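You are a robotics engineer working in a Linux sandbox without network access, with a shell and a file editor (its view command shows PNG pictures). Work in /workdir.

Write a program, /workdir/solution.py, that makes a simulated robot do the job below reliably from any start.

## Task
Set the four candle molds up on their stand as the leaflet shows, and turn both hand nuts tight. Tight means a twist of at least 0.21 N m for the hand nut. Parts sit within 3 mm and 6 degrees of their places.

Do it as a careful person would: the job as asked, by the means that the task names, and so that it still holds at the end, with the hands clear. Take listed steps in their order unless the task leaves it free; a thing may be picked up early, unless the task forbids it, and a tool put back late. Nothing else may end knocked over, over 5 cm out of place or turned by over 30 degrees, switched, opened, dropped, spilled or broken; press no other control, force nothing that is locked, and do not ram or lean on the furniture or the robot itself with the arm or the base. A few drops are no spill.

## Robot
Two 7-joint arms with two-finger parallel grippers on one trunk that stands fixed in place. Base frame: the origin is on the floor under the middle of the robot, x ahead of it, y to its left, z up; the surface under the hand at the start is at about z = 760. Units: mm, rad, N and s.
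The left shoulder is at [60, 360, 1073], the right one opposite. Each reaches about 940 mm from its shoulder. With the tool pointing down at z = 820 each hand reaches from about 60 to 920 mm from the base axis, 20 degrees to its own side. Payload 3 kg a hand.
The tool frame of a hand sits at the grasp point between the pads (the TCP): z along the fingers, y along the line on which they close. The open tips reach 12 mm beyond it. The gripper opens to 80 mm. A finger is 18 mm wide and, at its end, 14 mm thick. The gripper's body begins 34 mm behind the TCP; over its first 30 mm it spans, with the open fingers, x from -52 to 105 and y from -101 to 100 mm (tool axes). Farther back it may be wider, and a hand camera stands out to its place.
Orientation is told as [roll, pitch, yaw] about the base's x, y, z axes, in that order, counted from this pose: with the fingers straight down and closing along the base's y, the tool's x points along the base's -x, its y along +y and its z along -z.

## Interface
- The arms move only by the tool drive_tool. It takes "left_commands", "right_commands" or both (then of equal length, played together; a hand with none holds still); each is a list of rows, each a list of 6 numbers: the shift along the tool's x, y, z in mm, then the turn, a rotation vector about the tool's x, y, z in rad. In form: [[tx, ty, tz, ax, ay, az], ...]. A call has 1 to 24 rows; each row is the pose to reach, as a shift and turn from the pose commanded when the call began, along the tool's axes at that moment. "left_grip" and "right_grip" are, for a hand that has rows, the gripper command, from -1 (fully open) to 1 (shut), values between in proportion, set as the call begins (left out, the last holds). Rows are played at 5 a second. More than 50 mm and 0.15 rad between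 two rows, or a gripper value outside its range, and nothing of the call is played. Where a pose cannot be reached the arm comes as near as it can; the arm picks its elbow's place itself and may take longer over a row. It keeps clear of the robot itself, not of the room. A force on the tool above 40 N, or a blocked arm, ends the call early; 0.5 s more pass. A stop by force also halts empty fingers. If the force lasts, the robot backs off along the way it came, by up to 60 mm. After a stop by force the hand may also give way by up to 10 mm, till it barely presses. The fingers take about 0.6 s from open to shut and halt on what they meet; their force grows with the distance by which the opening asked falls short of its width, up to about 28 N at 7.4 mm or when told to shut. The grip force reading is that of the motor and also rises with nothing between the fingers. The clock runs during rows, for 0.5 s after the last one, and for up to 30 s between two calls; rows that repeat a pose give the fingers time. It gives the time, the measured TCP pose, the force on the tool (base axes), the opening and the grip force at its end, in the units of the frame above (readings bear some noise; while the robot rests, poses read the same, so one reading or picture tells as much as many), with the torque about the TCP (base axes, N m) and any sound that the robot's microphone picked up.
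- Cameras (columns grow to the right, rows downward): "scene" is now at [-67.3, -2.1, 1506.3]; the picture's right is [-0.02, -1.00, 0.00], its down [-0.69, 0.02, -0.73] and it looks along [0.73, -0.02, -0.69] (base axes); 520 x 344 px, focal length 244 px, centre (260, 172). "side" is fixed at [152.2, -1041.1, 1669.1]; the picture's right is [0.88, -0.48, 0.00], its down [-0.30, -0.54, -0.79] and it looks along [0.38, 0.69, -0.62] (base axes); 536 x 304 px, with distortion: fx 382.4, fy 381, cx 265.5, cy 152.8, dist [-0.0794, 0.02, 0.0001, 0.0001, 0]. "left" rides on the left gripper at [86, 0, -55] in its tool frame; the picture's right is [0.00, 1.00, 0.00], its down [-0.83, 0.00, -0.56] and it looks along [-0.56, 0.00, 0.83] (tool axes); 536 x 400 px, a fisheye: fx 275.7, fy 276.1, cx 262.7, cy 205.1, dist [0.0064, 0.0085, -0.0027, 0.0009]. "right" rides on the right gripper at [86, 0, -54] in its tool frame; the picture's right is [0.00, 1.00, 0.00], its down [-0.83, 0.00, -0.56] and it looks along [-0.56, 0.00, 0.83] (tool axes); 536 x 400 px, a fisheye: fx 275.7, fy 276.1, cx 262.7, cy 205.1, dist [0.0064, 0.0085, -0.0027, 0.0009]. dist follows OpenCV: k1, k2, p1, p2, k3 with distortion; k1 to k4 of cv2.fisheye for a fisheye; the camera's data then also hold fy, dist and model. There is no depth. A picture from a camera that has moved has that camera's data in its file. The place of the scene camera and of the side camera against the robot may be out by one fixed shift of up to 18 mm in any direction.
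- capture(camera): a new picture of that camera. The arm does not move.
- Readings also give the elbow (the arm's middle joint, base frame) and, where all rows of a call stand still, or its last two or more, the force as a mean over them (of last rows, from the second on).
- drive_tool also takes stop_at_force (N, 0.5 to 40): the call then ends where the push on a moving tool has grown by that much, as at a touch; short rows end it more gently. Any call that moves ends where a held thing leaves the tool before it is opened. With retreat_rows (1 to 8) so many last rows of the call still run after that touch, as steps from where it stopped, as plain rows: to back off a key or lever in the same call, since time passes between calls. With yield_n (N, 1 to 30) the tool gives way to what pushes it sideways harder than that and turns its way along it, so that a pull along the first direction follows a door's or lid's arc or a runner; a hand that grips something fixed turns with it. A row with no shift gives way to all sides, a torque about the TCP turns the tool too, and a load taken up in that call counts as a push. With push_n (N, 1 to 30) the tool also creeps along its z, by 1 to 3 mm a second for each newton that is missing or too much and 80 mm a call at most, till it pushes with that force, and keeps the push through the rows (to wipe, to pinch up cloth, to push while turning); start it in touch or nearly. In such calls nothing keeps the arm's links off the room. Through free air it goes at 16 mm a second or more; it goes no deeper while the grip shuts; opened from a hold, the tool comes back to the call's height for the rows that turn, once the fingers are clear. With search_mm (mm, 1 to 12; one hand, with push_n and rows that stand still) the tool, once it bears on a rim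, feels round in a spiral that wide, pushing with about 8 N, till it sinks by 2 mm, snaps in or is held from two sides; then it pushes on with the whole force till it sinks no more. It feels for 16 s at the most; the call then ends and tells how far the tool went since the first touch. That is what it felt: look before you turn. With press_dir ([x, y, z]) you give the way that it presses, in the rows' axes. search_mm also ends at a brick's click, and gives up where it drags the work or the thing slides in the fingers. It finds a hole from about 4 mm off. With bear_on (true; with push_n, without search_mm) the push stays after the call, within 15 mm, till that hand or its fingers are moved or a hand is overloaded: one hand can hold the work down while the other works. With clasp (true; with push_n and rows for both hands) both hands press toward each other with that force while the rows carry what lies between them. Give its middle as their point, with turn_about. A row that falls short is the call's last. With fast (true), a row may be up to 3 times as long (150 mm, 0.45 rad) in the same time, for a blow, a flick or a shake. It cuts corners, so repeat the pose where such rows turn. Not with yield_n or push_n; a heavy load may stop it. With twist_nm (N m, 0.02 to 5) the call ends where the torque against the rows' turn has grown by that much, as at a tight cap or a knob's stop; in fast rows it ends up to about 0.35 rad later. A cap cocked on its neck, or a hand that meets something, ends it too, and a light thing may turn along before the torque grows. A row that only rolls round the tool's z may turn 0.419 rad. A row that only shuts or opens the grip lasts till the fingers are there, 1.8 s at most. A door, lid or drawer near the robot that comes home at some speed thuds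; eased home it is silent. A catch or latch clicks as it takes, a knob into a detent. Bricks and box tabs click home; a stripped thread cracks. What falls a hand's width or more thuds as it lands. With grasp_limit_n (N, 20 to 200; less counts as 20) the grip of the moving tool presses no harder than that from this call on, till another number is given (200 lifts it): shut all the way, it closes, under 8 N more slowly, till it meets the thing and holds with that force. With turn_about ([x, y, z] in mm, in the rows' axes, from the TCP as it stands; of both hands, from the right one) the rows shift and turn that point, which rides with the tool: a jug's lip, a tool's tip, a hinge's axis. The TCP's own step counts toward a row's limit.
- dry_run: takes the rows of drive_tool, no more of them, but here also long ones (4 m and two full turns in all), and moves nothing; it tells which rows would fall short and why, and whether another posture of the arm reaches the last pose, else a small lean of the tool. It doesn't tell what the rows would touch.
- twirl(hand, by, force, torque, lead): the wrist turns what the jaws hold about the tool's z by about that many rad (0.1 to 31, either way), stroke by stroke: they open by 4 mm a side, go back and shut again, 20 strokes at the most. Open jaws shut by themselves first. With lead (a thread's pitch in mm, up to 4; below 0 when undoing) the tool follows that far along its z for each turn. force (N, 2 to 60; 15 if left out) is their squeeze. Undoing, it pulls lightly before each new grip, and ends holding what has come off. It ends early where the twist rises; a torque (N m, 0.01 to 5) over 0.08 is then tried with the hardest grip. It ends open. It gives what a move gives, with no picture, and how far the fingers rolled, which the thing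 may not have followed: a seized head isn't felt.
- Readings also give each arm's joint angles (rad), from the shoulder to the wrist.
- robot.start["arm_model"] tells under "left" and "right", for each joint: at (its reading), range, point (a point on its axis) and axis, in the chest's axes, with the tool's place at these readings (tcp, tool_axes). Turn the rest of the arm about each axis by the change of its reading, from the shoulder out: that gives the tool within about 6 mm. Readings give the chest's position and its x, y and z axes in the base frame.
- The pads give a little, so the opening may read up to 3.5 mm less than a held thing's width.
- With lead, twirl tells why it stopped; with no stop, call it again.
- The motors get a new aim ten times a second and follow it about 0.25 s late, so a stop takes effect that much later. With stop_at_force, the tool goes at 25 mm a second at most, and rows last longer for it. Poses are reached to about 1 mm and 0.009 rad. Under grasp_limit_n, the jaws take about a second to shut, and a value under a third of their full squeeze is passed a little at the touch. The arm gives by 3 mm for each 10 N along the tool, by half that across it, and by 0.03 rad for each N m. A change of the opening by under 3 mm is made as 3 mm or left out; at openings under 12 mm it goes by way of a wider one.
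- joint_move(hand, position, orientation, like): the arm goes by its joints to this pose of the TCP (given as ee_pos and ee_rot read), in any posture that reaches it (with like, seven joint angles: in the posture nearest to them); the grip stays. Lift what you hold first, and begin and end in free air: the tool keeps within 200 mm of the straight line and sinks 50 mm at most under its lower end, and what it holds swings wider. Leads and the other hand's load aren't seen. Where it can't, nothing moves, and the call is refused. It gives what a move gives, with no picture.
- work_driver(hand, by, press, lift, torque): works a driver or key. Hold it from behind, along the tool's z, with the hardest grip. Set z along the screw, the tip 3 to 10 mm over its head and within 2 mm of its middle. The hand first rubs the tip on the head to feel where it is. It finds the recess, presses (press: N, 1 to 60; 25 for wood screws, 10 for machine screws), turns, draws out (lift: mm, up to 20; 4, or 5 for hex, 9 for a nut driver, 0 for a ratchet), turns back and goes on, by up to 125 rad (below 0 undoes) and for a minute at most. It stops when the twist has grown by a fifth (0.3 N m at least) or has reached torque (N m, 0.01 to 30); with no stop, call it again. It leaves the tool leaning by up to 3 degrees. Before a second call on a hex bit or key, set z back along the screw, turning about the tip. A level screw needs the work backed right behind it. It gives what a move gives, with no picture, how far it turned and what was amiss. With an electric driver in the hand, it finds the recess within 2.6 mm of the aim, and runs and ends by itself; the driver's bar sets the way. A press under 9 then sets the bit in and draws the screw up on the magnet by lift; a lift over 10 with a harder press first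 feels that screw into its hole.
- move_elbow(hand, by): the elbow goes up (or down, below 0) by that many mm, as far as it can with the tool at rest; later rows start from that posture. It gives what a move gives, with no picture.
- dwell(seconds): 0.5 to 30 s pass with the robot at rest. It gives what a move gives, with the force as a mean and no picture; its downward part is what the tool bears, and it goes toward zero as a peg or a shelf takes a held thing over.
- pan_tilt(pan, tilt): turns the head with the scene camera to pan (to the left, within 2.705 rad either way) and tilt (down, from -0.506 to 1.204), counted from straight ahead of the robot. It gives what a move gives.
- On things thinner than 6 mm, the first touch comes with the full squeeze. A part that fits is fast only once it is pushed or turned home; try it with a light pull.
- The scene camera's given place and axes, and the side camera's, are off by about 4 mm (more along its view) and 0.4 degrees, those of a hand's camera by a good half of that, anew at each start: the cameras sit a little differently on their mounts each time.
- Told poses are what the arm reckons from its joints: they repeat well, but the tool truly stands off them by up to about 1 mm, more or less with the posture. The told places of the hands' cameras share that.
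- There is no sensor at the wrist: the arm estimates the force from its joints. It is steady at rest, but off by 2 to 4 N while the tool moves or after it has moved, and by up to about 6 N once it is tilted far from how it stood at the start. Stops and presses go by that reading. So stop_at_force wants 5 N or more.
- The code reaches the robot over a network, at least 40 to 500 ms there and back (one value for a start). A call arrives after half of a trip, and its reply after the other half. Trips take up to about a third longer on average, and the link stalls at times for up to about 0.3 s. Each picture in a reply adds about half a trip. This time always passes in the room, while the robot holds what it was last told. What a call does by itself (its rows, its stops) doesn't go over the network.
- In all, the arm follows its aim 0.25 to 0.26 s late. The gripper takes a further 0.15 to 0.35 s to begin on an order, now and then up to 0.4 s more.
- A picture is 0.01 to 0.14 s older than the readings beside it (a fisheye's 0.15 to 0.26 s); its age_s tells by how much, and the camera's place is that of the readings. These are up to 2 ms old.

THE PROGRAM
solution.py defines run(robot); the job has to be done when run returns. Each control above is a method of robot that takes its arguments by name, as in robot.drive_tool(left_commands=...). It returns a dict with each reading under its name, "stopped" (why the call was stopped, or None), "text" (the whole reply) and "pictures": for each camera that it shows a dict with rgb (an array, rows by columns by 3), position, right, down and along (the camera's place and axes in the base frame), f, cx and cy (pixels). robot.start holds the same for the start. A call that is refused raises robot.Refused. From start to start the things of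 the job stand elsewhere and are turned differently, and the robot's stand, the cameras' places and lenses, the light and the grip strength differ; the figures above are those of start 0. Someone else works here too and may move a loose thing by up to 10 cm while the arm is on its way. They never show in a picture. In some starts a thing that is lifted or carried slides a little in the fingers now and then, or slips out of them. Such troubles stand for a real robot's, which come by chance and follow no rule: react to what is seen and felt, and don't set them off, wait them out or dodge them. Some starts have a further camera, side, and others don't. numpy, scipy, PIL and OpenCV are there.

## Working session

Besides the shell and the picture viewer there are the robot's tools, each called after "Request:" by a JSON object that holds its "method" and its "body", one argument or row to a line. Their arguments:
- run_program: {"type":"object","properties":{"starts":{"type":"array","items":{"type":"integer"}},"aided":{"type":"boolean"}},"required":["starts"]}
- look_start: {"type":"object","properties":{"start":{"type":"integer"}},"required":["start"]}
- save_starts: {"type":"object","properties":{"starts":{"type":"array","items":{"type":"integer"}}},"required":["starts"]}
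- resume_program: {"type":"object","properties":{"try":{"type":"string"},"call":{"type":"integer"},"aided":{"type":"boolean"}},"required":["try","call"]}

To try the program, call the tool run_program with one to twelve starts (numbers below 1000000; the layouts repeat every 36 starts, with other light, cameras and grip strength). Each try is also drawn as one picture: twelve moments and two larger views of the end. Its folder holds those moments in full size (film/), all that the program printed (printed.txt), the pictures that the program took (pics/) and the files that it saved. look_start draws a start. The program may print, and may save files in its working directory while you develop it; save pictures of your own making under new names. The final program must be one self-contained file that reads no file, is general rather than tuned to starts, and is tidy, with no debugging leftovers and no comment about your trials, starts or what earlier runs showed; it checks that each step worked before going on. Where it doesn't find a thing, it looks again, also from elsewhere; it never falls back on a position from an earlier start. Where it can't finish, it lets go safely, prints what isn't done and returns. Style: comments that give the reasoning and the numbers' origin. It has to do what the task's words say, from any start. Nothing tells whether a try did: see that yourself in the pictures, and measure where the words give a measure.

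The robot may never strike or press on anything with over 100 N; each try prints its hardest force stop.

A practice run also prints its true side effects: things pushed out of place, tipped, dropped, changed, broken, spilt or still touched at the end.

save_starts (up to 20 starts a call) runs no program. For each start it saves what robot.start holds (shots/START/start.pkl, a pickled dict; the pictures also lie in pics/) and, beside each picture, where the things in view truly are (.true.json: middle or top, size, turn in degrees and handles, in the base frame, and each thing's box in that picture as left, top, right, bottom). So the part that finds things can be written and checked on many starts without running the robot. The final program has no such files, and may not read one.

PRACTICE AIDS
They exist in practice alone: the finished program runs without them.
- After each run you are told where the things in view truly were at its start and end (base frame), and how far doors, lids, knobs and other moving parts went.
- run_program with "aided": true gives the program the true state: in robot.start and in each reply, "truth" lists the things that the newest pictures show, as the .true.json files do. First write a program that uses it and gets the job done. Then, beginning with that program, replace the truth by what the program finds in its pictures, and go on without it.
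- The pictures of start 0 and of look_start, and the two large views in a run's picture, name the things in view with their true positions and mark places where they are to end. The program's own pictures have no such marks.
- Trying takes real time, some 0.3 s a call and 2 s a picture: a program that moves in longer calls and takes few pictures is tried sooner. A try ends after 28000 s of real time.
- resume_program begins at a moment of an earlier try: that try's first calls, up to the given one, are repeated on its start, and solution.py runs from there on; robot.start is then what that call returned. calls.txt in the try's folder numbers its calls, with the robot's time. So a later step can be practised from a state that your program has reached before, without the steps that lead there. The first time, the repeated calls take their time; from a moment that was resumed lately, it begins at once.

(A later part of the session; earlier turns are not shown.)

Request:
{"method": "run_program", "body": {
  "starts": [180,182,183,184,185,188,190,192,198,199,200,213],
  "aided": true
}}

```text
start 180: the program ran to its end; ended at 1548 s after 576 calls; force stops 0; side effects: none; picture: runs/030_start180/film.png
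truly, at the start (base frame, mm): mold plug middle [741.0, 36.0, 784.0], turned -178.0 degrees; wick pin middle [860.0, -373.0, 837.0], turned -90.0 degrees; mold tube middle [853.0, 77.0, 812.0], turned 93.0 degrees; mold plug middle [878.0, 184.0, 784.0], turned 102.0 degrees; wick pin middle [858.0, -428.0, 837.0], turned -90.0 degrees; mold tube middle [738.0, 135.0, 812.0], turned -97.0 degrees; mold plug middle [683.0, 43.0, 784.0], turned -7.0 degrees; wick pin middle [812.0, -373.0, 837.0], turned -90.0 degrees; mold tube middle [795.0, 55.0, 812.0], turned -90.0 degrees; mold plug middle [632.0, 195.0, 784.0], turned 77.0 degrees; wick pin middle [811.0, -428.0, 837.0], turned -90.0 degrees; mold tube middle [719.0, 194.0, 812.0], turned 86.0 degrees; clamp bar middle [670.0, -160.0, 789.0], turned -90.0 degrees; hand nut middle [615.0, -369.0, 780.0], turned -125.0 degrees; hand nut middle [689.0, -523.0, 780.0], turned 98.0 degrees; blue project board middle [740.0, -160.0, 780.0], turned -90.0 degrees
truly, at the end (base frame, mm): mold plug middle [799.0, -256.0, 804.0], turned 124.0 degrees; wick pin middle [798.0, -65.0, 857.0], turned -99.0 degrees; mold tube middle [799.0, -192.0, 846.0], turned 139.0 degrees; mold plug middle [798.0, -63.0, 804.0], turned 173.0 degrees; wick pin middle [798.0, -130.0, 857.0], turned -102.0 degrees; mold tube middle [799.0, -256.0, 846.0], turned -59.0 degrees; mold plug middle [799.0, -192.0, 804.0], turned 15.0 degrees; wick pin middle [798.0, -190.0, 857.0], turned -71.0 degrees; mold tube middle [799.0, -127.0, 846.0], turned -140.0 degrees; mold plug middle [799.0, -128.0, 804.0], turned -24.0 degrees; wick pin middle [799.0, -254.0, 857.0], turned -56.0 degrees; mold tube middle [798.0, -64.0, 846.0], turned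 -17.0 degrees; clamp bar middle [797.0, -160.0, 891.0], turned -90.0 degrees; hand nut middle [798.0, -21.0, 904.0], turned 47.0 degrees; hand nut middle [798.0, -301.0, 904.0], turned 117.0 degrees; teal t-shirt middle [691.0, 489.0, 791.0], its own corners (two of the hem, then the upper outer ends) [[659.0, 478.0, 769.0], [685.0, 471.0, 761.0], [749.0, 403.0, 761.0], [664.0, 589.0, 762.0]], the middle of its top edge [735.0, 506.0, 762.0], 21% lying open
Looking again: the plug is not in the fingers (opening 0.0)
Looking again: the plug is not in the fingers (opening 0.0)
Looking again: the pin is not in the fingers (opening 0.0)
Looking again: the tube is not in the fingers (opening 0.0)
Done.

start 182: the program ran to its end; ended at 1125 s after 441 calls; force stops 0; side effects: none; picture: runs/030_start182/film.png
truly, at the start (base frame, mm): mold plug middle [720.0, 55.0, 784.0], turned -90.0 degrees; wick pin middle [860.0, -373.0, 837.0], turned -90.0 degrees; mold tube middle [740.0, 133.0, 812.0], turned -30.0 degrees; mold plug middle [869.0, 194.0, 784.0], turned -104.0 degrees; wick pin middle [858.0, -428.0, 837.0], turned -90.0 degrees; mold tube middle [865.0, 130.0, 812.0], turned -90.0 degrees; mold plug middle [687.0, 200.0, 784.0], turned 166.0 degrees; wick pin middle [812.0, -373.0, 837.0], turned -90.0 degrees; mold tube middle [814.0, 54.0, 812.0], turned 36.0 degrees; mold plug middle [581.0, -43.0, 784.0], turned 59.0 degrees; wick pin middle [811.0, -428.0, 837.0], turned -90.0 degrees; mold tube middle [801.0, 182.0, 812.0], turned -115.0 degrees; clamp bar middle [670.0, -160.0, 789.0], turned -90.0 degrees; hand nut middle [665.0, -376.0, 780.0], turned 28.0 degrees; hand nut middle [692.0, -508.0, 780.0], turned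 -20.0 degrees; teal t-shirt middle [691.0, 489.0, 791.0], its own corners (two of the hem, then the upper outer ends) [[659.0, 478.0, 769.0], [685.0, 471.0, 761.0], [749.0, 403.0, 761.0], [664.0, 589.0, 762.0]], the middle of its top edge [735.0, 506.0, 762.0], 21% lying open
truly, at the end (base frame, mm): mold plug middle [797.0, -127.0, 804.0], turned -169.0 degrees; wick pin middle [796.0, -67.0, 857.0], turned -91.0 degrees; mold tube middle [798.0, -255.0, 846.0], turned -108.0 degrees; mold plug middle [796.0, -65.0, 804.0], turned -13.0 degrees; wick pin middle [800.0, -127.0, 857.0], turned -103.0 degrees; mold tube middle [797.0, -65.0, 846.0], turned -12.0 degrees; mold plug middle [798.0, -255.0, 804.0], turned 86.0 degrees; wick pin middle [799.0, -191.0, 857.0], turned -69.0 degrees; mold tube middle [797.0, -128.0, 846.0], turned 57.0 degrees; mold plug middle [797.0, -192.0, 804.0], turned 40.0 degrees; wick pin middle [798.0, -252.0, 857.0], turned -66.0 degrees; mold tube middle [797.0, -192.0, 846.0], turned -127.0 degrees; clamp bar middle [796.0, -161.0, 891.0], turned -89.0 degrees; hand nut middle [799.0, -300.0, 904.0], turned 36.0 degrees; hand nut middle [795.0, -20.0, 904.0], turned 110.0 degrees; teal t-shirt middle [691.0, 489.0, 791.0], its own corners (two of the hem, then the upper outer ends) [[659.0, 478.0, 769.0], [685.0, 471.0, 761.0], [749.0, 403.0, 761.0], [664.0, 589.0, 762.0]], the middle of its top edge [735.0, 506.0, 762.0], 21% lying open
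Looking again: the bar is not in the fingers (opening 0.0)
Done.

start 183: the program ran to its end; ended at 1693 s after 739 calls; force stops 0; side effects: none; picture: runs/030_start183/film.png
truly, at the start (base frame, mm): mold plug middle [720.0, 55.0, 784.0], turned -90.0 degrees; wick pin middle [860.0, -373.0, 837.0], turned -90.0 degrees; mold tube middle [871.0, 39.0, 812.0], turned -108.0 degrees; mold plug middle [720.0, 130.0, 784.0], turned -90.0 degrees; wick pin middle [858.0, -428.0, 837.0], turned -90.0 degrees; mold tube middle [859.0, 184.0, 812.0], turned -17.0 degrees; mold plug middle [666.0, 214.0, 781.0], turned 131.0 degrees; wick pin middle [812.0, -373.0, 837.0], turned -90.0 degrees; mold tube middle [777.0, 55.0, 812.0], turned -94.0 degrees; mold plug middle [564.0, 114.0, 780.0], turned -14.0 degrees; wick pin middle [811.0, -428.0, 837.0], turned -90.0 degrees; mold tube middle [779.0, 167.0, 812.0], turned 141.0 degrees; clamp bar middle [670.0, -160.0, 789.0], turned -90.0 degrees; hand nut middle [630.0, -375.0, 780.0], turned -90.0 degrees; hand nut middle [700.0, -445.0, 780.0], turned -90.0 degrees; teal t-shirt middle [691.0, 489.0, 791.0], its own corners (two of the hem, then the upper outer ends) [[659.0, 478.0, 769.0], [685.0, 472.0, 761.0], [749.0, 403.0, 761.0], [664.0, 589.0, 762.0]], the middle of its top edge [734.0, 506.0, 762.0], 21% lying open
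truly, at the end (base frame, mm): mold plug middle [801.0, -127.0, 804.0], turned -139.0 degrees; wick pin middle [800.0, -129.0, 857.0], turned -109.0 degrees; mold tube middle [871.0, 39.0, 812.0], turned -108.0 degrees; mold plug middle [800.0, -255.0, 804.0], turned -130.0 degrees; wick pin middle [760.0, -361.0, 791.0], turned 52.0 degrees; mold tube middle [859.0, 184.0, 812.0], turned -17.0 degrees; mold plug middle [800.0, -64.0, 804.0], turned 35.0 degrees; wick pin middle [802.0, -190.0, 857.0], turned -72.0 degrees; mold tube middle [777.0, 55.0, 812.0], turned -94.0 degrees; mold plug middle [801.0, -191.0, 804.0], turned -135.0 degrees; wick pin middle [801.0, -253.0, 857.0], turned -60.0 degrees; mold tube middle [779.0, 167.0, 812.0], turned 141.0 degrees; clamp bar middle [670.0, -160.0, 789.0], turned -90.0 degrees; hand nut middle [630.0, -375.0, 780.0], turned -90.0 degrees; hand nut middle [700.0, -445.0, 780.0], turned -90.0 degrees; teal t-shirt middle [691.0, 489.0, 791.0], its own corners (two of the hem, then the upper outer ends) [[659.0, 478.0, 769.0], [685.0, 472.0, 761.0], [749.0, 403.0, 761.0], [664.0, 589.0, 762.0]], the middle of its top edge [734.0, 506.0, 762.0], 21% lying open
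Looking again: the pin is not in the fingers (opening 0.0)
Looking again: no pin was found that a hand can take to the stand
Looking again: no pin was found that a hand can take to the stand
Looking again: no pin was found that a hand can take to the stand
Looking again: a pin has shifted between the fingers
Looking again: no pin was found that a hand can take to the stand
Looking again: no pin was found that a hand can take to the stand
Looking again: the pin is not in the fingers (opening 0.0)
Looking again: no pin was found that a hand can take to the stand
Looking again: no pin was found that a hand can take to the stand
Not done: 1 pin(s) not in place, 4 tube(s) not in place, 1 bar(s) not in place, 2 nut(s) not in place, the nuts not tight

start 184: the program ran to its end; ended at 1493 s after 535 calls; force stops 0; side effects: mold plug2 on the floor; picture: runs/030_start184/film.png
truly, at the start (base frame, mm): mold plug middle [750.0, 66.0, 784.0], turned -117.0 degrees; wick pin middle [860.0, -373.0, 837.0], turned -90.0 degrees; mold tube middle [817.0, 61.0, 812.0], turned 120.0 degrees; mold plug middle [785.0, 197.0, 784.0], turned -96.0 degrees; wick pin middle [858.0, -428.0, 837.0], turned -90.0 degrees; mold tube middle [859.0, 199.0, 812.0], turned -35.0 degrees; mold plug middle [565.0, -83.0, 780.0], turned 167.0 degrees; wick pin middle [812.0, -373.0, 837.0], turned -90.0 degrees; mold tube middle [707.0, 194.0, 812.0], turned -145.0 degrees; mold plug middle [628.0, 170.0, 784.0], turned 78.0 degrees; wick pin middle [811.0, -428.0, 837.0], turned -90.0 degrees; mold tube middle [877.0, 40.0, 812.0], turned 0.0 degrees; clamp bar middle [670.0, -160.0, 789.0], turned -90.0 degrees; hand nut middle [631.0, -391.0, 780.0], turned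 -35.0 degrees; hand nut middle [712.0, -502.0, 780.0], turned 47.0 degrees; teal t-shirt middle [691.0, 489.0, 791.0], its own corners (two of the hem, then the upper outer ends) [[659.0, 478.0, 769.0], [685.0, 471.0, 761.0], [749.0, 403.0, 761.0], [664.0, 589.0, 762.0]], the middle of its top edge [735.0, 506.0, 762.0], 21% lying open
truly, at the end (base frame, mm): mold plug middle [800.0, -193.0, 804.0], turned 142.0 degrees; wick pin middle [862.0, -373.0, 837.0], turned -90.0 degrees; mold tube middle [817.0, 61.0, 812.0], turned 120.0 degrees; mold plug middle [800.0, -128.0, 804.0], turned -175.0 degrees; wick pin middle [858.0, -428.0, 837.0], turned -90.0 degrees; mold tube middle [859.0, 199.0, 812.0], turned -35.0 degrees; mold plug middle [-827.0, -1392.0, 20.0], turned 92.0 degrees; wick pin middle [812.0, -373.0, 837.0], turned -90.0 degrees; mold tube middle [707.0, 194.0, 812.0], turned -145.0 degrees; mold plug middle [801.0, -256.0, 804.0], turned -92.0 degrees; wick pin middle [812.0, -428.0, 837.0], turned -90.0 degrees; mold tube middle [877.0, 40.0, 812.0], turned 0.0 degrees; clamp bar middle [670.0, -160.0, 789.0], turned -90.0 degrees; hand nut middle [631.0, -391.0, 780.0], turned -35.0 degrees; hand nut middle [712.0, -502.0, 780.0], turned 47.0 degrees; teal t-shirt middle [691.0, 489.0, 791.0], its own corners (two of the hem, then the upper outer ends) [[659.0, 478.0, 769.0], [685.0, 471.0, 761.0], [749.0, 403.0, 761.0], [664.0, 589.0, 762.0]], the middle of its top edge [735.0, 506.0, 762.0], 21% lying open
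Looking again: the plug is not in the fingers (opening 0.0)
Looking again: no plug was found that a hand can take to the stand
Looking again: no plug was found that a hand can take to the stand
Looking again: no plug was found that a hand can take to the stand
Looking again: no plug was found that a hand can take to the stand
Looking again: no plug was found that a hand can take to the stand
Looking again: no plug was found that a hand can take to the stand
Looking again: no plug was found that a hand can take to the stand
Looking again: no plug was found that a hand can take to the stand
Looking again: no plug was found that a hand can take to the stand
Not done: 1 plug(s) not in place, 4 pin(s) not in place, 4 tube(s) not in place, 1 bar(s) not in place, 2 nut(s) not in place, the nuts not tight

start 185: the program ran to its end; ended at 1282 s after 488 calls; force stops 0; side effects: none; picture: runs/030_start185/film.png
truly, at the start (base frame, mm): mold plug middle [708.0, 72.0, 784.0], turned 178.0 degrees; wick pin middle [860.0, -373.0, 837.0], turned -90.0 degrees; mold tube middle [865.0, 55.0, 812.0], turned -90.0 degrees; mold plug middle [800.0, 115.0, 784.0], turned 90.0 degrees; wick pin middle [858.0, -428.0, 837.0], turned -90.0 degrees; mold tube middle [862.0, 194.0, 812.0], turned -174.0 degrees; mold plug middle [620.0, 38.0, 784.0], turned 34.0 degrees; wick pin middle [812.0, -373.0, 837.0], turned -90.0 degrees; mold tube middle [702.0, 147.0, 812.0], turned 120.0 degrees; mold plug middle [566.0, 180.0, 781.0], turned 74.0 degrees; wick pin middle [811.0, -428.0, 837.0], turned -90.0 degrees; mold tube middle [803.0, 190.0, 812.0], turned -145.0 degrees; clamp bar middle [670.0, -160.0, 789.0], turned -90.0 degrees; hand nut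 middle [740.0, -385.0, 780.0], turned -90.0 degrees; hand nut middle [650.0, -509.0, 780.0], turned -86.0 degrees; teal t-shirt middle [691.0, 489.0, 791.0], its own corners (two of the hem, then the upper outer ends) [[659.0, 478.0, 769.0], [685.0, 472.0, 761.0], [749.0, 403.0, 761.0], [664.0, 589.0, 762.0]], the middle of its top edge [734.0, 506.0, 762.0], 21% lying open
truly, at the end (base frame, mm): mold plug middle [798.0, -127.0, 804.0], turned 179.0 degrees; wick pin middle [799.0, -66.0, 857.0], turned -86.0 degrees; mold tube middle [799.0, -64.0, 846.0], turned 10.0 degrees; mold plug middle [797.0, -64.0, 805.0], turned 130.0 degrees; wick pin middle [797.0, -130.0, 857.0], turned -97.0 degrees; mold tube middle [797.0, -192.0, 846.0], turned -104.0 degrees; mold plug middle [797.0, -192.0, 804.0], turned 14.0 degrees; wick pin middle [797.0, -190.0, 857.0], turned -65.0 degrees; mold tube middle [798.0, -127.0, 846.0], turned 61.0 degrees; mold plug middle [797.0, -256.0, 804.0], turned -145.0 degrees; wick pin middle [799.0, -255.0, 857.0], turned -56.0 degrees; mold tube middle [798.0, -255.0, 846.0], turned -44.0 degrees; clamp bar middle [795.0, -159.0, 891.0], turned -90.0 degrees; hand nut middle [797.0, -20.0, 905.0], turned -44.0 degrees; hand nut middle [796.0, -300.0, 904.0], turned -90.0 degrees; teal t-shirt middle [691.0, 489.0, 791.0], its own corners (two of the hem, then the upper outer ends) [[659.0, 478.0, 769.0], [685.0, 472.0, 761.0], [749.0, 403.0, 761.0], [664.0, 589.0, 762.0]], the middle of its top edge [734.0, 506.0, 762.0], 21% lying open
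truly, parts that move: top right desk drawer slides from 0 (shut) to 297 (open) mm: 0 at the start, 0 to 0 on the way, 0 at the end
Looking again: the bar is not in the fingers (opening 0.0)
Done.

start 188: the program ran to its end; ended at 1341 s after 468 calls; force stops 0; side effects: none; picture: runs/030_start188/film.png
truly, at the start (base frame, mm): mold plug middle [720.0, 55.0, 784.0], turned -90.0 degrees; wick pin middle [860.0, -373.0, 837.0], turned -90.0 degrees; mold tube middle [799.0, 49.0, 812.0], turned 167.0 degrees; mold plug middle [720.0, 130.0, 784.0], turned -90.0 degrees; wick pin middle [858.0, -428.0, 837.0], turned -90.0 degrees; mold tube middle [821.0, 185.0, 812.0], turned 2.0 degrees; mold plug middle [592.0, 98.0, 784.0], turned -13.0 degrees; wick pin middle [812.0, -373.0, 837.0], turned -90.0 degrees; mold tube middle [691.0, 185.0, 812.0], turned 102.0 degrees; mold plug middle [889.0, 193.0, 784.0], turned -177.0 degrees; wick pin middle [811.0, -428.0, 837.0], turned -90.0 degrees; mold tube middle [795.0, 130.0, 812.0], turned -90.0 degrees; clamp bar middle [670.0, -160.0, 789.0], turned -90.0 degrees; hand nut middle [651.0, -375.0, 780.0], turned 150.0 degrees; hand nut middle [682.0, -495.0, 780.0], turned -83.0 degrees; blue project board middle [740.0, -160.0, 780.0], turned -90.0 degrees
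truly, at the end (base frame, mm): mold plug middle [799.0, -255.0, 804.0], turned 151.0 degrees; wick pin middle [801.0, -64.0, 857.0], turned -82.0 degrees; mold tube middle [799.0, -64.0, 846.0], turned -113.0 degrees; mold plug middle [799.0, -128.0, 804.0], turned -130.0 degrees; wick pin middle [799.0, -125.0, 857.0], turned -151.0 degrees; mold tube middle [799.0, -192.0, 846.0], turned 92.0 degrees; mold plug middle [799.0, -192.0, 804.0], turned -44.0 degrees; wick pin middle [799.0, -194.0, 857.0], turned -80.0 degrees; mold tube middle [799.0, -127.0, 846.0], turned 73.0 degrees; mold plug middle [799.0, -64.0, 805.0], turned 164.0 degrees; wick pin middle [798.0, -253.0, 857.0], turned -60.0 degrees; mold tube middle [799.0, -255.0, 846.0], turned 50.0 degrees; clamp bar middle [798.0, -161.0, 891.0], turned -90.0 degrees; hand nut middle [798.0, -20.0, 905.0], turned 67.0 degrees; hand nut middle [799.0, -300.0, 904.0], turned -89.0 degrees; teal t-shirt middle [691.0, 489.0, 791.0], its own corners (two of the hem, then the upper outer ends) [[659.0, 478.0, 769.0], [685.0, 471.0, 761.0], [749.0, 403.0, 761.0], [664.0, 589.0, 762.0]], the middle of its top edge [735.0, 506.0, 762.0], 21% lying open
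Looking again: the plug is not in the fingers (opening 0.0)
Looking again: the pin is not in the fingers (opening 0.0)
Done.

start 190: the program ran to its end; ended at 2948 s after 1190 calls; force stops 0; side effects: none; picture: runs/030_start190/film.png
truly, at the start (base frame, mm): mold plug middle [718.0, 19.0, 784.0], turned -102.0 degrees; wick pin middle [860.0, -423.0, 837.0], turned -90.0 degrees; mold tube middle [693.0, 144.0, 812.0], turned -58.0 degrees; mold plug middle [720.0, 80.0, 784.0], turned -90.0 degrees; wick pin middle [858.0, -478.0, 837.0], turned -90.0 degrees; mold tube middle [779.0, 64.0, 812.0], turned -70.0 degrees; mold plug middle [581.0, 32.0, 784.0], turned -120.0 degrees; wick pin middle [812.0, -423.0, 837.0], turned -90.0 degrees; mold tube middle [784.0, -10.0, 812.0], turned -139.0 degrees; mold plug middle [650.0, 9.0, 784.0], turned -19.0 degrees; wick pin middle [811.0, -478.0, 837.0], turned -90.0 degrees; mold tube middle [826.0, 149.0, 812.0], turned 51.0 degrees; clamp bar middle [670.0, -210.0, 789.0], turned -90.0 degrees; hand nut middle [588.0, -416.0, 780.0], turned -100.0 degrees; hand nut middle [669.0, -561.0, 780.0], turned -41.0 degrees; teal t-shirt middle [691.0, 439.0, 791.0], its own corners (two of the hem, then the upper outer ends) [[659.0, 428.0, 769.0], [685.0, 421.0, 761.0], [749.0, 353.0, 761.0], [664.0, 539.0, 762.0]], the middle of its top edge [735.0, 456.0, 762.0], 21% lying open
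truly, at the end (base frame, mm): mold plug middle [801.0, -306.0, 804.0], turned 108.0 degrees; wick pin middle [800.0, -304.0, 857.0], turned -158.0 degrees; mold tube middle [693.0, 144.0, 812.0], turned -58.0 degrees; mold plug middle [800.0, -114.0, 804.0], turned 60.0 degrees; wick pin middle [801.0, -242.0, 857.0], turned -160.0 degrees; mold tube middle [779.0, 64.0, 812.0], turned -70.0 degrees; mold plug middle [799.0, -178.0, 804.0], turned -180.0 degrees; wick pin middle [801.0, -178.0, 857.0], turned -70.0 degrees; mold tube middle [784.0, -10.0, 812.0], turned -139.0 degrees; mold plug middle [800.0, -242.0, 804.0], turned -9.0 degrees; wick pin middle [819.0, -364.0, 801.0], turned -3.0 degrees; mold tube middle [826.0, 149.0, 812.0], turned 51.0 degrees; clamp bar middle [670.0, -210.0, 789.0], turned -90.0 degrees; hand nut middle [588.0, -416.0, 780.0], turned -100.0 degrees; hand nut middle [669.0, -561.0, 780.0], turned -41.0 degrees; teal t-shirt middle [691.0, 439.0, 791.0], its own corners (two of the hem, then the upper outer ends) [[659.0, 428.0, 769.0], [685.0, 421.0, 761.0], [749.0, 353.0, 761.0], [664.0, 539.0, 762.0]], the middle of its top edge [735.0, 456.0, 762.0], 21% lying open
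Looking again: the pin is not in the fingers (opening 0.0)
Looking again: no pin was found that a hand can take to the stand
Looking again: no pin was found that a hand can take to the stand
Looking again: no pin was found that a hand can take to the stand
Looking again: no pin was found that a hand can take to the stand
Looking again: no pin was found that a hand can take to the stand
Looking again: no pin was found that a hand can take to the stand
Looking again: no pin was found that a hand can take to the stand
Looking again: no pin was found that a hand can take to the stand
Looking again: no pin was found that a hand can take to the stand
Not done: 1 pin(s) not in place, 4 tube(s) not in place, 1 bar(s) not in place, 2 nut(s) not in place, the nuts not tight

start 192: the program ran to its end; ended at 1470 s after 534 calls; force stops 0; side effects: none; picture: runs/030_start192/film.png
truly, at the start (base frame, mm): mold plug middle [720.0, 55.0, 784.0], turned -90.0 degrees; wick pin middle [860.0, -373.0, 837.0], turned -90.0 degrees; mold tube middle [861.0, 71.0, 812.0], turned -55.0 degrees; mold plug middle [795.0, 117.0, 784.0], turned 117.0 degrees; wick pin middle [858.0, -428.0, 837.0], turned -90.0 degrees; mold tube middle [824.0, 200.0, 812.0], turned -105.0 degrees; mold plug middle [597.0, -36.0, 784.0], turned 96.0 degrees; wick pin middle [812.0, -373.0, 837.0], turned -90.0 degrees; mold tube middle [860.0, 135.0, 812.0], turned -108.0 degrees; mold plug middle [628.0, 186.0, 784.0], turned -144.0 degrees; wick pin middle [811.0, -428.0, 837.0], turned -90.0 degrees; mold tube middle [760.0, 193.0, 812.0], turned -88.0 degrees; clamp bar middle [670.0, -160.0, 789.0], turned -90.0 degrees; hand nut middle [604.0, -246.0, 780.0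], turned -81.0 degrees; hand nut middle [556.0, -146.0, 775.0], turned -86.0 degrees; blue project board middle [740.0, -160.0, 780.0], turned -90.0 degrees
truly, at the end (base frame, mm): mold plug middle [798.0, -256.0, 804.0], turned 170.0 degrees; wick pin middle [797.0, -65.0, 857.0], turned -92.0 degrees; mold tube middle [797.0, -63.0, 846.0], turned 46.0 degrees; mold plug middle [797.0, -63.0, 804.0], turned 128.0 degrees; wick pin middle [800.0, -128.0, 857.0], turned -98.0 degrees; mold tube middle [799.0, -192.0, 846.0], turned 65.0 degrees; mold plug middle [799.0, -191.0, 804.0], turned 136.0 degrees; wick pin middle [801.0, -192.0, 857.0], turned -63.0 degrees; mold tube middle [799.0, -255.0, 846.0], turned 71.0 degrees; mold plug middle [798.0, -127.0, 804.0], turned 106.0 degrees; wick pin middle [798.0, -253.0, 857.0], turned -59.0 degrees; mold tube middle [798.0, -127.0, 846.0], turned -117.0 degrees; clamp bar middle [797.0, -161.0, 891.0], turned -90.0 degrees; hand nut middle [799.0, -300.0, 904.0], turned -93.0 degrees; hand nut middle [797.0, -20.0, 904.0], turned 153.0 degrees; teal t-shirt middle [691.0, 489.0, 791.0], its own corners (two of the hem, then the upper outer ends) [[659.0, 478.0, 769.0], [685.0, 471.0, 761.0], [749.0, 403.0, 761.0], [664.0, 589.0, 762.0]], the middle of its top edge [735.0, 506.0, 762.0], 21% lying open
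Looking again: the plug is not in the fingers (opening 0.0)
Looking again: the bar is not in the fingers (opening 0.0)
Done.

start 198: the program ran to its end; ended at 1560 s after 551 calls; force stops 0; side effects: none; picture: runs/030_start198/film.png
truly, at the start (base frame, mm): mold plug middle [860.0, 99.0, 784.0], turned -178.0 degrees; wick pin middle [860.0, -373.0, 837.0], turned -90.0 degrees; mold tube middle [825.0, 195.0, 812.0], turned -130.0 degrees; mold plug middle [720.0, 130.0, 784.0], turned -90.0 degrees; wick pin middle [858.0, -428.0, 837.0], turned -90.0 degrees; mold tube middle [741.0, 194.0, 812.0], turned 8.0 degrees; mold plug middle [564.0, 72.0, 780.0], turned 3.0 degrees; wick pin middle [812.0, -373.0, 837.0], turned -90.0 degrees; mold tube middle [819.0, 38.0, 812.0], turned 155.0 degrees; mold plug middle [567.0, 182.0, 781.0], turned 161.0 degrees; wick pin middle [811.0, -428.0, 837.0], turned -90.0 degrees; mold tube middle [795.0, 130.0, 812.0], turned -90.0 degrees; clamp bar middle [670.0, -160.0, 789.0], turned -90.0 degrees; hand nut middle [627.0, -355.0, 780.0], turned 100.0 degrees; hand nut middle [663.0, -515.0, 780.0], turned 68.0 degrees; blue project board middle [740.0, -160.0, 780.0], turned -90.0 degrees
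truly, at the end (base frame, mm): mold plug middle [796.0, -63.0, 804.0], turned -86.0 degrees; wick pin middle [796.0, -65.0, 857.0], turned -92.0 degrees; mold tube middle [797.0, -63.0, 846.0], turned 101.0 degrees; mold plug middle [797.0, -128.0, 804.0], turned -179.0 degrees; wick pin middle [800.0, -128.0, 857.0], turned -95.0 degrees; mold tube middle [799.0, -255.0, 846.0], turned -92.0 degrees; mold plug middle [799.0, -191.0, 804.0], turned -117.0 degrees; wick pin middle [799.0, -194.0, 857.0], turned -76.0 degrees; mold tube middle [797.0, -128.0, 846.0], turned 177.0 degrees; mold plug middle [799.0, -256.0, 804.0], turned -105.0 degrees; wick pin middle [797.0, -254.0, 857.0], turned -57.0 degrees; mold tube middle [799.0, -191.0, 846.0], turned -79.0 degrees; clamp bar middle [796.0, -161.0, 891.0], turned -89.0 degrees; hand nut middle [795.0, -20.0, 905.0], turned -39.0 degrees; hand nut middle [799.0, -300.0, 904.0], turned -22.0 degrees; teal t-shirt middle [691.0, 489.0, 791.0], its own corners (two of the hem, then the upper outer ends) [[659.0, 478.0, 769.0], [685.0, 471.0, 761.0], [749.0, 403.0, 761.0], [664.0, 589.0, 762.0]], the middle of its top edge [735.0, 506.0, 762.0], 21% lying open
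truly, parts that move: top right desk drawer slides from 0 (shut) to 297 (open) mm: 0 at the start, 0 to 0 on the way, 0 at the end
Looking again: the plug is not in the fingers (opening 0.0)
Looking again: the tube is not in the fingers (opening 25.9)
Looking again: the bar is not in the fingers (opening 0.0)
Done.

start 199: the program ran to its end; ended at 3049 s after 1051 calls; force stops 0; side effects: mold nut1 on the floor; picture: runs/030_start199/film.png
truly, at the start (base frame, mm): mold plug middle [741.0, 202.0, 784.0], turned -146.0 degrees; wick pin middle [860.0, -373.0, 837.0], turned -90.0 degrees; mold tube middle [865.0, 55.0, 812.0], turned -90.0 degrees; mold plug middle [725.0, 111.0, 784.0], turned -113.0 degrees; wick pin middle [858.0, -428.0, 837.0], turned -90.0 degrees; mold tube middle [851.0, 199.0, 812.0], turned -138.0 degrees; mold plug middle [657.0, 125.0, 784.0], turned -103.0 degrees; wick pin middle [812.0, -373.0, 837.0], turned -90.0 degrees; mold tube middle [795.0, 55.0, 812.0], turned -90.0 degrees; mold plug middle [636.0, 215.0, 780.0], turned -32.0 degrees; wick pin middle [811.0, -428.0, 837.0], turned -90.0 degrees; mold tube middle [795.0, 130.0, 812.0], turned -90.0 degrees; clamp bar middle [670.0, -160.0, 789.0], turned -90.0 degrees; hand nut middle [738.0, -358.0, 780.0], turned 20.0 degrees; hand nut middle [657.0, -540.0, 775.0], turned 177.0 degrees; blue project board middle [740.0, -160.0, 780.0], turned -90.0 degrees
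truly, at the end (base frame, mm): mold plug middle [801.0, -256.0, 804.0], turned 154.0 degrees; wick pin middle [803.0, -65.0, 857.0], turned -90.0 degrees; mold tube middle [801.0, -65.0, 846.0], turned 20.0 degrees; mold plug middle [800.0, -128.0, 804.0], turned 177.0 degrees; wick pin middle [802.0, -128.0, 857.0], turned -103.0 degrees; mold tube middle [801.0, -255.0, 846.0], turned -67.0 degrees; mold plug middle [799.0, -193.0, 804.0], turned -173.0 degrees; wick pin middle [802.0, -193.0, 857.0], turned -72.0 degrees; mold tube middle [800.0, -192.0, 846.0], turned -20.0 degrees; mold plug middle [800.0, -65.0, 804.0], turned -101.0 degrees; wick pin middle [799.0, -255.0, 857.0], turned -61.0 degrees; mold tube middle [800.0, -128.0, 846.0], turned -120.0 degrees; clamp bar middle [799.0, -161.0, 891.0], turned -90.0 degrees; hand nut middle [800.0, -300.0, 912.0], turned 72.0 degrees; hand nut middle [794.0, -1566.0, 8.0], turned 142.0 degrees; teal t-shirt middle [691.0, 489.0, 791.0], its own corners (two of the hem, then the upper outer ends) [[659.0, 478.0, 769.0], [685.0, 471.0, 761.0], [749.0, 403.0, 761.0], [664.0, 589.0, 762.0]], the middle of its top edge [735.0, 506.0, 762.0], 21% lying open
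truly, parts that move: top right desk drawer slides from 0 (shut) to 297 (open) mm: 0 at the start, 0 to 0 on the way, 0 at the end
Looking again: the bar is not in the fingers (opening 0.0)
Looking again: a nut is not where it was seen
Looking again: the right arm did not get to its goal: stopped in row 14 (right hand): the held thing left the tool; the commanded pose is now the measured one
Looking again: no nut was found that a hand can take to the stand
Looking again: no nut was found that a hand can take to the stand
Looking again: no nut was found that a hand can take to the stand
Looking again: no nut was found that a hand can take to the stand
Looking again: no nut was found that a hand can take to the stand
Looking again: no nut was found that a hand can take to the stand
Looking again: no nut was found that a hand can take to the stand
Not done: 1 nut(s) not in place, the nuts not tight

start 200: the program ran to its end; ended at 1408 s after 486 calls; force stops 0; side effects: none; picture: runs/030_start200/film.png
truly, at the start (base frame, mm): mold plug middle [876.0, 148.0, 784.0], turned 176.0 degrees; wick pin middle [860.0, -373.0, 837.0], turned -90.0 degrees; mold tube middle [865.0, 55.0, 812.0], turned -90.0 degrees; mold plug middle [740.0, 171.0, 784.0], turned 87.0 degrees; wick pin middle [858.0, -428.0, 837.0], turned -90.0 degrees; mold tube middle [809.0, 189.0, 812.0], turned 91.0 degrees; mold plug middle [566.0, -77.0, 781.0], turned 104.0 degrees; wick pin middle [812.0, -373.0, 837.0], turned -90.0 degrees; mold tube middle [743.0, 54.0, 812.0], turned 80.0 degrees; mold plug middle [676.0, 175.0, 784.0], turned 178.0 degrees; wick pin middle [811.0, -428.0, 837.0], turned -90.0 degrees; mold tube middle [795.0, 130.0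, 812.0], turned -90.0 degrees; clamp bar middle [670.0, -160.0, 789.0], turned -90.0 degrees; hand nut middle [597.0, -421.0, 780.0], turned -128.0 degrees; hand nut middle [672.0, -512.0, 780.0], turned -153.0 degrees; teal t-shirt middle [691.0, 489.0, 791.0], its own corners (two of the hem, then the upper outer ends) [[659.0, 478.0, 769.0], [685.0, 471.0, 761.0], [749.0, 403.0, 761.0], [664.0, 589.0, 762.0]], the middle of its top edge [735.0, 506.0, 762.0], 21% lying open
truly, at the end (base frame, mm): mold plug middle [798.0, -64.0, 804.0], turned -105.0 degrees; wick pin middle [798.0, -67.0, 857.0], turned -84.0 degrees; mold tube middle [798.0, -64.0, 846.0], turned 11.0 degrees; mold plug middle [798.0, -255.0, 804.0], turned 75.0 degrees; wick pin middle [800.0, -129.0, 857.0], turned -101.0 degrees; mold tube middle [799.0, -256.0, 846.0], turned -128.0 degrees; mold plug middle [799.0, -128.0, 804.0], turned -16.0 degrees; wick pin middle [799.0, -189.0, 857.0], turned -68.0 degrees; mold tube middle [800.0, -191.0, 846.0], turned 109.0 degrees; mold plug middle [799.0, -191.0, 804.0], turned 57.0 degrees; wick pin middle [800.0, -253.0, 857.0], turned -57.0 degrees; mold tube middle [799.0, -128.0, 846.0], turned -150.0 degrees; clamp bar middle [798.0, -159.0, 891.0], turned -90.0 degrees; hand nut middle [798.0, -300.0, 904.0], turned -125.0 degrees; hand nut middle [798.0, -20.0, 904.0], turned 7.0 degrees; teal t-shirt middle [691.0, 489.0, 791.0], its own corners (two of the hem, then the upper outer ends) [[659.0, 478.0, 769.0], [685.0, 471.0, 761.0], [749.0, 403.0, 761.0], [664.0, 589.0, 762.0]], the middle of its top edge [735.0, 506.0, 762.0], 21% lying open
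truly, parts that move: top right desk drawer slides from 0 (shut) to 297 (open) mm: 0 at the start, 0 to 0 on the way, 0 at the end
Looking again: the bar is not in the fingers (opening 0.0)
Done.

start 213: the program ran to its end; ended at 1399 s after 529 calls; force stops 0; side effects: none; picture: runs/030_start213/film.png
truly, at the start (base frame, mm): mold plug middle [875.0, 54.0, 784.0], turned 101.0 degrees; wick pin middle [860.0, -373.0, 837.0], turned -90.0 degrees; mold tube middle [880.0, 203.0, 812.0], turned 23.0 degrees; mold plug middle [737.0, 192.0, 784.0], turned 132.0 degrees; wick pin middle [858.0, -428.0, 837.0], turned -90.0 degrees; mold tube middle [865.0, 130.0, 812.0], turned -90.0 degrees; mold plug middle [650.0, 140.0, 784.0], turned 140.0 degrees; wick pin middle [812.0, -373.0, 837.0], turned -90.0 degrees; mold tube middle [782.0, 63.0, 812.0], turned -59.0 degrees; mold plug middle [593.0, -16.0, 784.0], turned 4.0 degrees; wick pin middle [811.0, -428.0, 837.0], turned -90.0 degrees; mold tube middle [795.0, 130.0, 812.0], turned -90.0 degrees; clamp bar middle [670.0, -160.0, 789.0], turned -90.0 degrees; hand nut middle [639.0, -406.0, 780.0], turned 177.0 degrees; hand nut middle [700.0, -445.0, 780.0], turned -90.0 degrees; blue project board middle [740.0, -160.0, 780.0], turned -90.0 degrees
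truly, at the end (base frame, mm): mold plug middle [796.0, -63.0, 804.0], turned 82.0 degrees; wick pin middle [796.0, -65.0, 857.0], turned -86.0 degrees; mold tube middle [796.0, -63.0, 846.0], turned 93.0 degrees; mold plug middle [797.0, -128.0, 804.0], turned -151.0 degrees; wick pin middle [798.0, -125.0, 857.0], turned -87.0 degrees; mold tube middle [798.0, -191.0, 846.0], turned -19.0 degrees; mold plug middle [798.0, -191.0, 804.0], turned 108.0 degrees; wick pin middle [799.0, -190.0, 857.0], turned -73.0 degrees; mold tube middle [799.0, -256.0, 846.0], turned 32.0 degrees; mold plug middle [799.0, -256.0, 804.0], turned 40.0 degrees; wick pin middle [801.0, -255.0, 857.0], turned -62.0 degrees; mold tube middle [798.0, -127.0, 846.0], turned 11.0 degrees; clamp bar middle [797.0, -159.0, 891.0], turned -89.0 degrees; hand nut middle [794.0, -20.0, 904.0], turned -27.0 degrees; hand nut middle [799.0, -300.0, 904.0], turned -75.0 degrees; teal t-shirt middle [691.0, 489.0, 791.0], its own corners (two of the hem, then the upper outer ends) [[659.0, 478.0, 769.0], [685.0, 471.0, 761.0], [749.0, 403.0, 761.0], [664.0, 589.0, 762.0]], the middle of its top edge [735.0, 506.0, 762.0], 21% lying open
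Looking again: the right arm did not get to its goal: stopped in row 4 (right hand): the held thing left the tool; the commanded pose is now the measured one
Looking again: the bar is not in the fingers (opening 0.0)
Done.
```

```bash
cd /workdir; for s in 180 182 183 184 185 188 190 192 198 199 200 213; do echo "== $s"; grep -E "DROP|DRAW|STUCK|PUSH" runs/030_start$s/log.txt | cut -c1-175 | head -8; done; grep -B14 "STUCK" runs/030_start199/log.txt | cut -c1-200 | head -24
```

```text
== 180
[0 0s] DROPS {'plug': 3, 'pin': 4}
[78 172s] FORCED DROP plug [739.1  32.9 902. ]
[141 309s]   STUCK from [876.  186.3 833.2] yaw 120 z [ 35. -61. -71.] roll 137 slack 39 at [875.7 186.6 940. ] yaw 120 z [ 35. -61. -71.] roll 144 slack 50 goals ['[876.  186
[254 541s] FORCED DROP pin [ 863.2 -371.6  959.1]
[358 766s]   STUCK from [717.5 191.3 885.4] yaw -140 z [ 29.  25. -92.] roll 135 slack 15 at [ 738.8   93.7 1021.5] yaw -165 z [ 37.  10. -92.] roll 111 slack 45 goals ['[ 717
== 182
[0 0s] DROPS {'bar': 1, 'draw': 1}
[301 552s] FORCED DROP bar [ 670.6 -159.6  888.4]
[349 638s] DRAW [ 800.4 -159.2  773.3] -0.03859681133755778
[360 657s] DRAWN [ 799.7 -159.9  773.4] 0.08491624573883144
== 183
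[0 0s] DROPS {'pin': 3, 'draw': 1}
[174 349s] FORCED DROP pin [ 847.7 -389.  1053.8]
[230 471s] PUSHED pin right [ 801.2 -127.2  952.6]
[266 558s] PUSHED pin right [ 761.  -362.5  889.5]
[386 850s] PUSHED pin right [ 765.4 -184.   954.2]
[529 1189s] PUSHED pin right [ 761.6 -362.5  890.7]
[565 1277s] PUSHED pin right [ 761.3 -363.   890.3]
[700 1594s] PUSHED pin right [ 761.3 -362.3  890.1]
== 184
[0 0s] DROPS {'plug': 3, 'pin': 4}
[88 218s] FORCED DROP plug [556.7 -84.  862. ]
[172 429s] PUSHED plug right [ 800.4 -128.7  861.4]
[217 561s] PUSHED plug right [664.5 -20.9 894. ]
[262 692s] PUSHED plug right [676.3 -19.1 894.8]
[307 822s] PUSHED plug right [ 667.4 -296.4  890.8]
[352 954s] PUSHED plug right [ 667.5 -299.7  893.7]
[397 1086s] PUSHED plug right [666.9 -19.8 893.8]
== 185
[0 0s] DROPS {'bar': 1, 'draw': 1}
[345 683s] FORCED DROP bar [ 671.1 -160.9  891.3]
[400 786s] DRAW [ 801.  -159.9  775.5] 0.03105319242794789
[411 806s] DRAWN [ 800.1 -160.1  775. ] 0.0383604783609219
== 188
[0 0s] DROPS {'plug': 2, 'pin': 3}
[57 138s] FORCED DROP plug [718.6  54.1 967.5]
[221 496s] FORCED DROP pin [ 854.1 -426.8 1055.7]
== 190
[0 0s] DROPS {'pin': 2, 'draw': 1}
[133 255s] FORCED DROP pin [ 810.2 -477.  1055.2]
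[261 557s] PUSHED pin right [ 800.4 -306.8  953.3]
[360 812s] PUSHED pin right [ 699.8 -223.6  908.3]
[441 1025s] PUSHED pin right [ 689.6 -232.3  915. ]
[531 1262s] PUSHED pin right [ 665.8 -167.8  890.6]
[621 1497s] PUSHED pin right [ 692.1 -168.7  908. ]
[766 1869s] PUSHED pin right [ 684.4 -152.5  914.7]
== 192
[0 0s] DROPS {'plug': 1, 'bar': 1, 'draw': 1}
[47 127s] FORCED DROP plug [597.1 -35.8 966.8]
[374 797s] FORCED DROP bar [ 669.8 -158.7  889. ]
[429 934s] DRAW [ 799.8 -159.6  773.8] -0.1210021027248354
[440 954s] DRAWN [ 799.7 -159.9  774.1] 0.177511384494079
== 198
[0 0s] DROPS {'plug': 3, 'bar': 1, 'draw': 1}
[97 246s] FORCED DROP plug [660.3  -7.2 973. ]
[296 681s]   STUCK from [616.4 148.4 885.1] yaw -170 z [ 38.   7. -92.] roll 87 slack 108 at [ 616.1  149.4 1020.9] yaw -170 z [ 38.   6. -92.] roll 92 slack 98 goals ['[ 616.
[410 935s] FORCED DROP bar [ 669.4 -160.9  887.8]
[459 1037s] DRAW [ 799.6 -160.9  773.2] -0.06534595317423171
[469 1058s] DRAWN [ 799.3 -161.2  773. ] 0.11301522368659624
== 199
[0 0s] DROPS {'bar': 1, 'draw': 1}
[321 720s] FORCED DROP bar [ 669.  -159.6  888.6]
[376 868s] DRAW [ 799.6 -159.1  773.5] -0.05896401803733287
[387 891s] DRAWN [ 798.9 -159.6  773.5] -0.0035792261952375987
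[455 1072s]   STUCK from [ 656.3 -552.2  809.5] yaw -93 z [  5.  83. -56.] roll -87 slack 93 at [ 653.2 -375.1  965.8] yaw -41 z [-40.  35. -85.] roll -75 slack 101 goals ['[ 
[549 1379s] PUSHED nut right [ 813.2 -150.1  937.2]
[656 1722s] PUSHED nut right [ 814.1 -153.4  933.3]
[720 1916s] PUSHED nut left [550.9 236.9 882.5]
== 200
[0 0s] DROPS {'bar': 1, 'draw': 1}
[346 764s] FORCED DROP bar [ 669.4 -159.8  887.5]
[394 866s] DRAW [ 799.8 -160.1  771.8] -0.2057470832284499
[405 888s] DRAWN [ 799.8 -160.7  771.8] -0.10447390459935313
== 213
[0 0s] DROPS {'bar': 1, 'draw': 1}
[292 585s]   STUCK from [618.3 121.2 853.8] yaw 170 z [ 49.  -8. -87.] roll 53 slack 119 at [617.9 121.1 883.9] yaw 170 z [ 49.  -8. -87.] roll 55 slack 122 goals ['[618.4 120
[390 778s] FORCED DROP bar [ 670.9 -159.6  888.5]
[438 871s] DRAW [ 800.3 -159.3  772.7] -0.1542553822784884
[449 891s] DRAWN [ 800.2 -159.9  773. ] -0.12065001230636595
[439 1036s]    load [ 0.9  0.2 18. ] 0.15/62 [ 797.9 -299.9  939.4] err [-0.2  1.1  1.9] tilt 0.3/1
[439 1036s]    stand [ 799.4 -159.4  773.6] 0.01 0.85/169
[441 1039s]    stand [ 799.5 -159.3  773.5] 0.02 0.84/175
[442 1042s]    feel 6 True off [0.  0.4 4.1] gap 28.9 stopped in row 6 (right hand): the force on the tool changed
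[445 1045s]    stand [ 799.5 -159.   773.5] 0.03 0.78/176
[445 1045s]    placed nut -140.0 True [ 0.3  0.1 -0.1] 0.86/80 err [-0.1  1.   0.8] tilt 0.0/0
[445 1045s] MOVE nut right [ 657.  -538.8  776.7] -> [649.6 -30.3 792.3] cost 82.2 yaw -93->60 lean 38
[448 1056s]    follow nut [ 657.4 -530.8  776.8] 0.97/88 err [-0.1  0.8  1.6] tilt 91.4/90
[450 1060s]    follow nut [ 657.7 -530.8  775.7] 0.87/76 err [0.2 0.7 0.1] tilt 93.4/90
[451 1064s]    feel 10 False off [-0.3 -0.6  0. ] gap 41.8 
[452 1064s]    follow nut [ 657.7 -530.9  774.8] 0.71/63 err [ 0.2  0.7 -0.9] tilt 94.5/90
[455 1072s]   stop drive_tool stopped in row 14 (right hand): the held thing left the tool; the commanded pose is now the measured one []
[455 1072s]   SOUND heard: thud
[455 1072s]   SOUND stopped in row 14 (right hand): the held thing left the tool; the commanded pose is now the measured one
[455 1072s]   STUCK from [ 656.3 -552.2  809.5] yaw -93 z [  5.  83. -56.] roll -87 slack 93 at [ 653.2 -375.1  965.8] yaw -41 z [-40.  35. -85.] roll -75 slack 101 goals ['[ 656.3 -552.2  965. ] yaw 
```

```bash
cd /workdir && grep -B14 -A3 "opening 25.9" runs/030_start198/log.txt | cut -c1-210; echo; grep -B10 "tube is not in the fingers" runs/030_start180/log.txt | cut -c1-210; echo;  grep -B8 "plug is not in the fingers" runs/030_start180/log.txt | cut -c1-210
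```

```text
[281 652s]    feel 6 True off [ 0.8 -0.4  9.5] gap 35.5 stopped in row 6 (right hand): the force on the tool changed
[282 654s]    feel 12 True off [-0.1  1.3 10.5] gap 35.5 stopped in row 4 (right hand): the force on the tool changed
[283 655s]    feel 18 True off [1.  0.  9.6] gap 35.5 stopped in row 5 (right hand): the force on the tool changed
[286 659s]    stand [ 799.5 -161.5  773.1] 0.03 0.99/237
[286 659s]    placed tube -32.0 True [ 1.6 -0.   0.2] 0.62/111 err [ 0.5 -1.1 -0.2] tilt 0.8/3
[286 659s] MOVE tube right [618.4 149.4 813.1] -> -96.0 cost 2.4 yaw -170->-90 lean -22
[289 669s]    follow tube [617.6 148.6 773.4] 0.81/139 err [-0.4 -1.4  1.4] tilt 0.0/0
[291 672s]    follow tube [617.7 148.7 773.9] 0.83/133 err [-0.3 -1.3  1.9] tilt 0.0/0
[292 675s]    feel 10 False off [-0.5 -0.2  0.3] gap 48.5 
[293 675s]    follow tube [617.7 148.6 773.5] 0.80/127 err [-0.3 -1.4  1.5] tilt 0.0/0
[296 681s]   stop drive_tool stopped in row 6 (right hand): the held thing left the tool; the commanded pose is now the measured one []
[296 681s]   SOUND heard: thud
[296 681s]   SOUND stopped in row 6 (right hand): the held thing left the tool; the commanded pose is now the measured one
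[296 681s]   STUCK from [616.4 148.4 885.1] yaw -170 z [ 38.   7. -92.] roll 87 slack 108 at [ 616.1  149.4 1020.9] yaw -170 z [ 38.   6. -92.] roll 92 slack 98 goals ['[ 616.4  148.4 1020.5] yaw -170 z [ 38.  
[296 681s] PRINT Looking again: the tube is not in the fingers (opening 25.9)
[324 735s]    placed tube 96.0 False [ 0.4 -0.7 -0.5] 0.25/317 
[324 735s]    placed tube 32.0 False [-1.5  0.1 -0.8] 0.28/341 
[324 735s]    placed tube -96.0 False [-1.5  0.5 -0.2] 0.27/333 

[347 738s]    placed tube -96.0 True [0.5 0.3 1. ] 0.95/113 err [-0.1 -2.2  0.5] tilt 1.7/2
[347 738s] MOVE tube right [718.7 193.1 813.5] -> -32.0 cost 9.8 yaw -140->120 lean -22
[351 754s]    follow tube [718.5 192.  773.9] 0.85/140 err [-0.5 -2.   1.9] tilt 0.0/0
[353 757s]    follow tube [718.5 192.2 774.2] 0.92/132 err [-0.5 -1.8  2.2] tilt 0.0/0
[354 760s]    feel 10 False off [ 0.3 -0.1  0.2] gap 47.7 
[355 760s]    follow tube [718.7 192.2 774.4] 0.86/128 err [-0.3 -1.8  2.4] tilt 0.0/0
[358 766s]   stop drive_tool stopped in row 10 (right hand): the held thing left the tool; the commanded pose is now the measured one []
[358 766s]   SOUND heard: thud
[358 766s]   SOUND stopped in row 10 (right hand): the held thing left the tool; the commanded pose is now the measured one
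[358 766s]   STUCK from [717.5 191.3 885.4] yaw -140 z [ 29.  25. -92.] roll 135 slack 15 at [ 738.8   93.7 1021.5] yaw -165 z [ 37.  10. -92.] roll 111 slack 45 goals ['[ 717.5  191.3 1020.9] yaw -140 z [ 29. 
[358 766s] PRINT Looking again: the tube is not in the fingers (opening 0.0)

[68 150s]    placed plug 32.0 True [-0.6  0.1  0.2] 0.88/78 err [-0.9 -1.2  2.3] tilt 0.0/0
[68 150s] MOVE plug right [740.5  35.3 785.3] -> -96.0 cost 24.0 yaw -160->140 lean -22
[71 160s]    follow plug [740.   34.1 772.7] 0.98/94 err [-1.  -1.9  1.2] tilt 0.0/0
[73 163s]    follow plug [740.   34.  773.4] 0.91/105 err [-1.  -2.   1.9] tilt 0.0/0
[74 166s]    feel 10 False off [-0.6  0.6  0.5] gap 41.6 
[75 166s]    follow plug [740.1  34.  773.8] 0.96/73 err [-0.9 -2.   2.3] tilt 0.0/0
[78 172s] FORCED DROP plug [739.1  32.9 902. ]
[79 173s]   SOUND heard: thud
[80 175s] PRINT Looking again: the plug is not in the fingers (opening 0.0)
--
[129 280s] MOVE plug left [877.4 183.4 784.9] -> 96.0 cost 24.2 yaw 120->-150 lean -45
[134 297s]    follow plug [877.4 183.8 772.2] 0.96/84 err [-0.6 -0.2  0.7] tilt 0.0/0
[136 300s]    follow plug [877.2 184.1 772.3] 0.99/84 err [-0.8  0.1  0.8] tilt 0.0/0
[137 303s]    feel 10 False off [ 0.1 -0.2 -0.3] gap 42.0 
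[138 303s]    follow plug [877.2 184.3 772.3] 0.99/84 err [-0.8  0.3  0.8] tilt 0.0/0
[141 309s]   stop drive_tool stopped in row 4 (left hand): the held thing left the tool; the commanded pose is now the measured one []
[141 309s]   SOUND stopped in row 4 (left hand): the held thing left the tool; the commanded pose is now the measured one
[141 309s]   STUCK from [876.  186.3 833.2] yaw 120 z [ 35. -61. -71.] roll 137 slack 39 at [875.7 186.6 940. ] yaw 120 z [ 35. -61. -71.] roll 144 slack 50 goals ['[876.  186.3 970.7] yaw 120 z [ 35. -61. -71.
[141 309s] PRINT Looking again: the plug is not in the fingers (opening 0.0)
```

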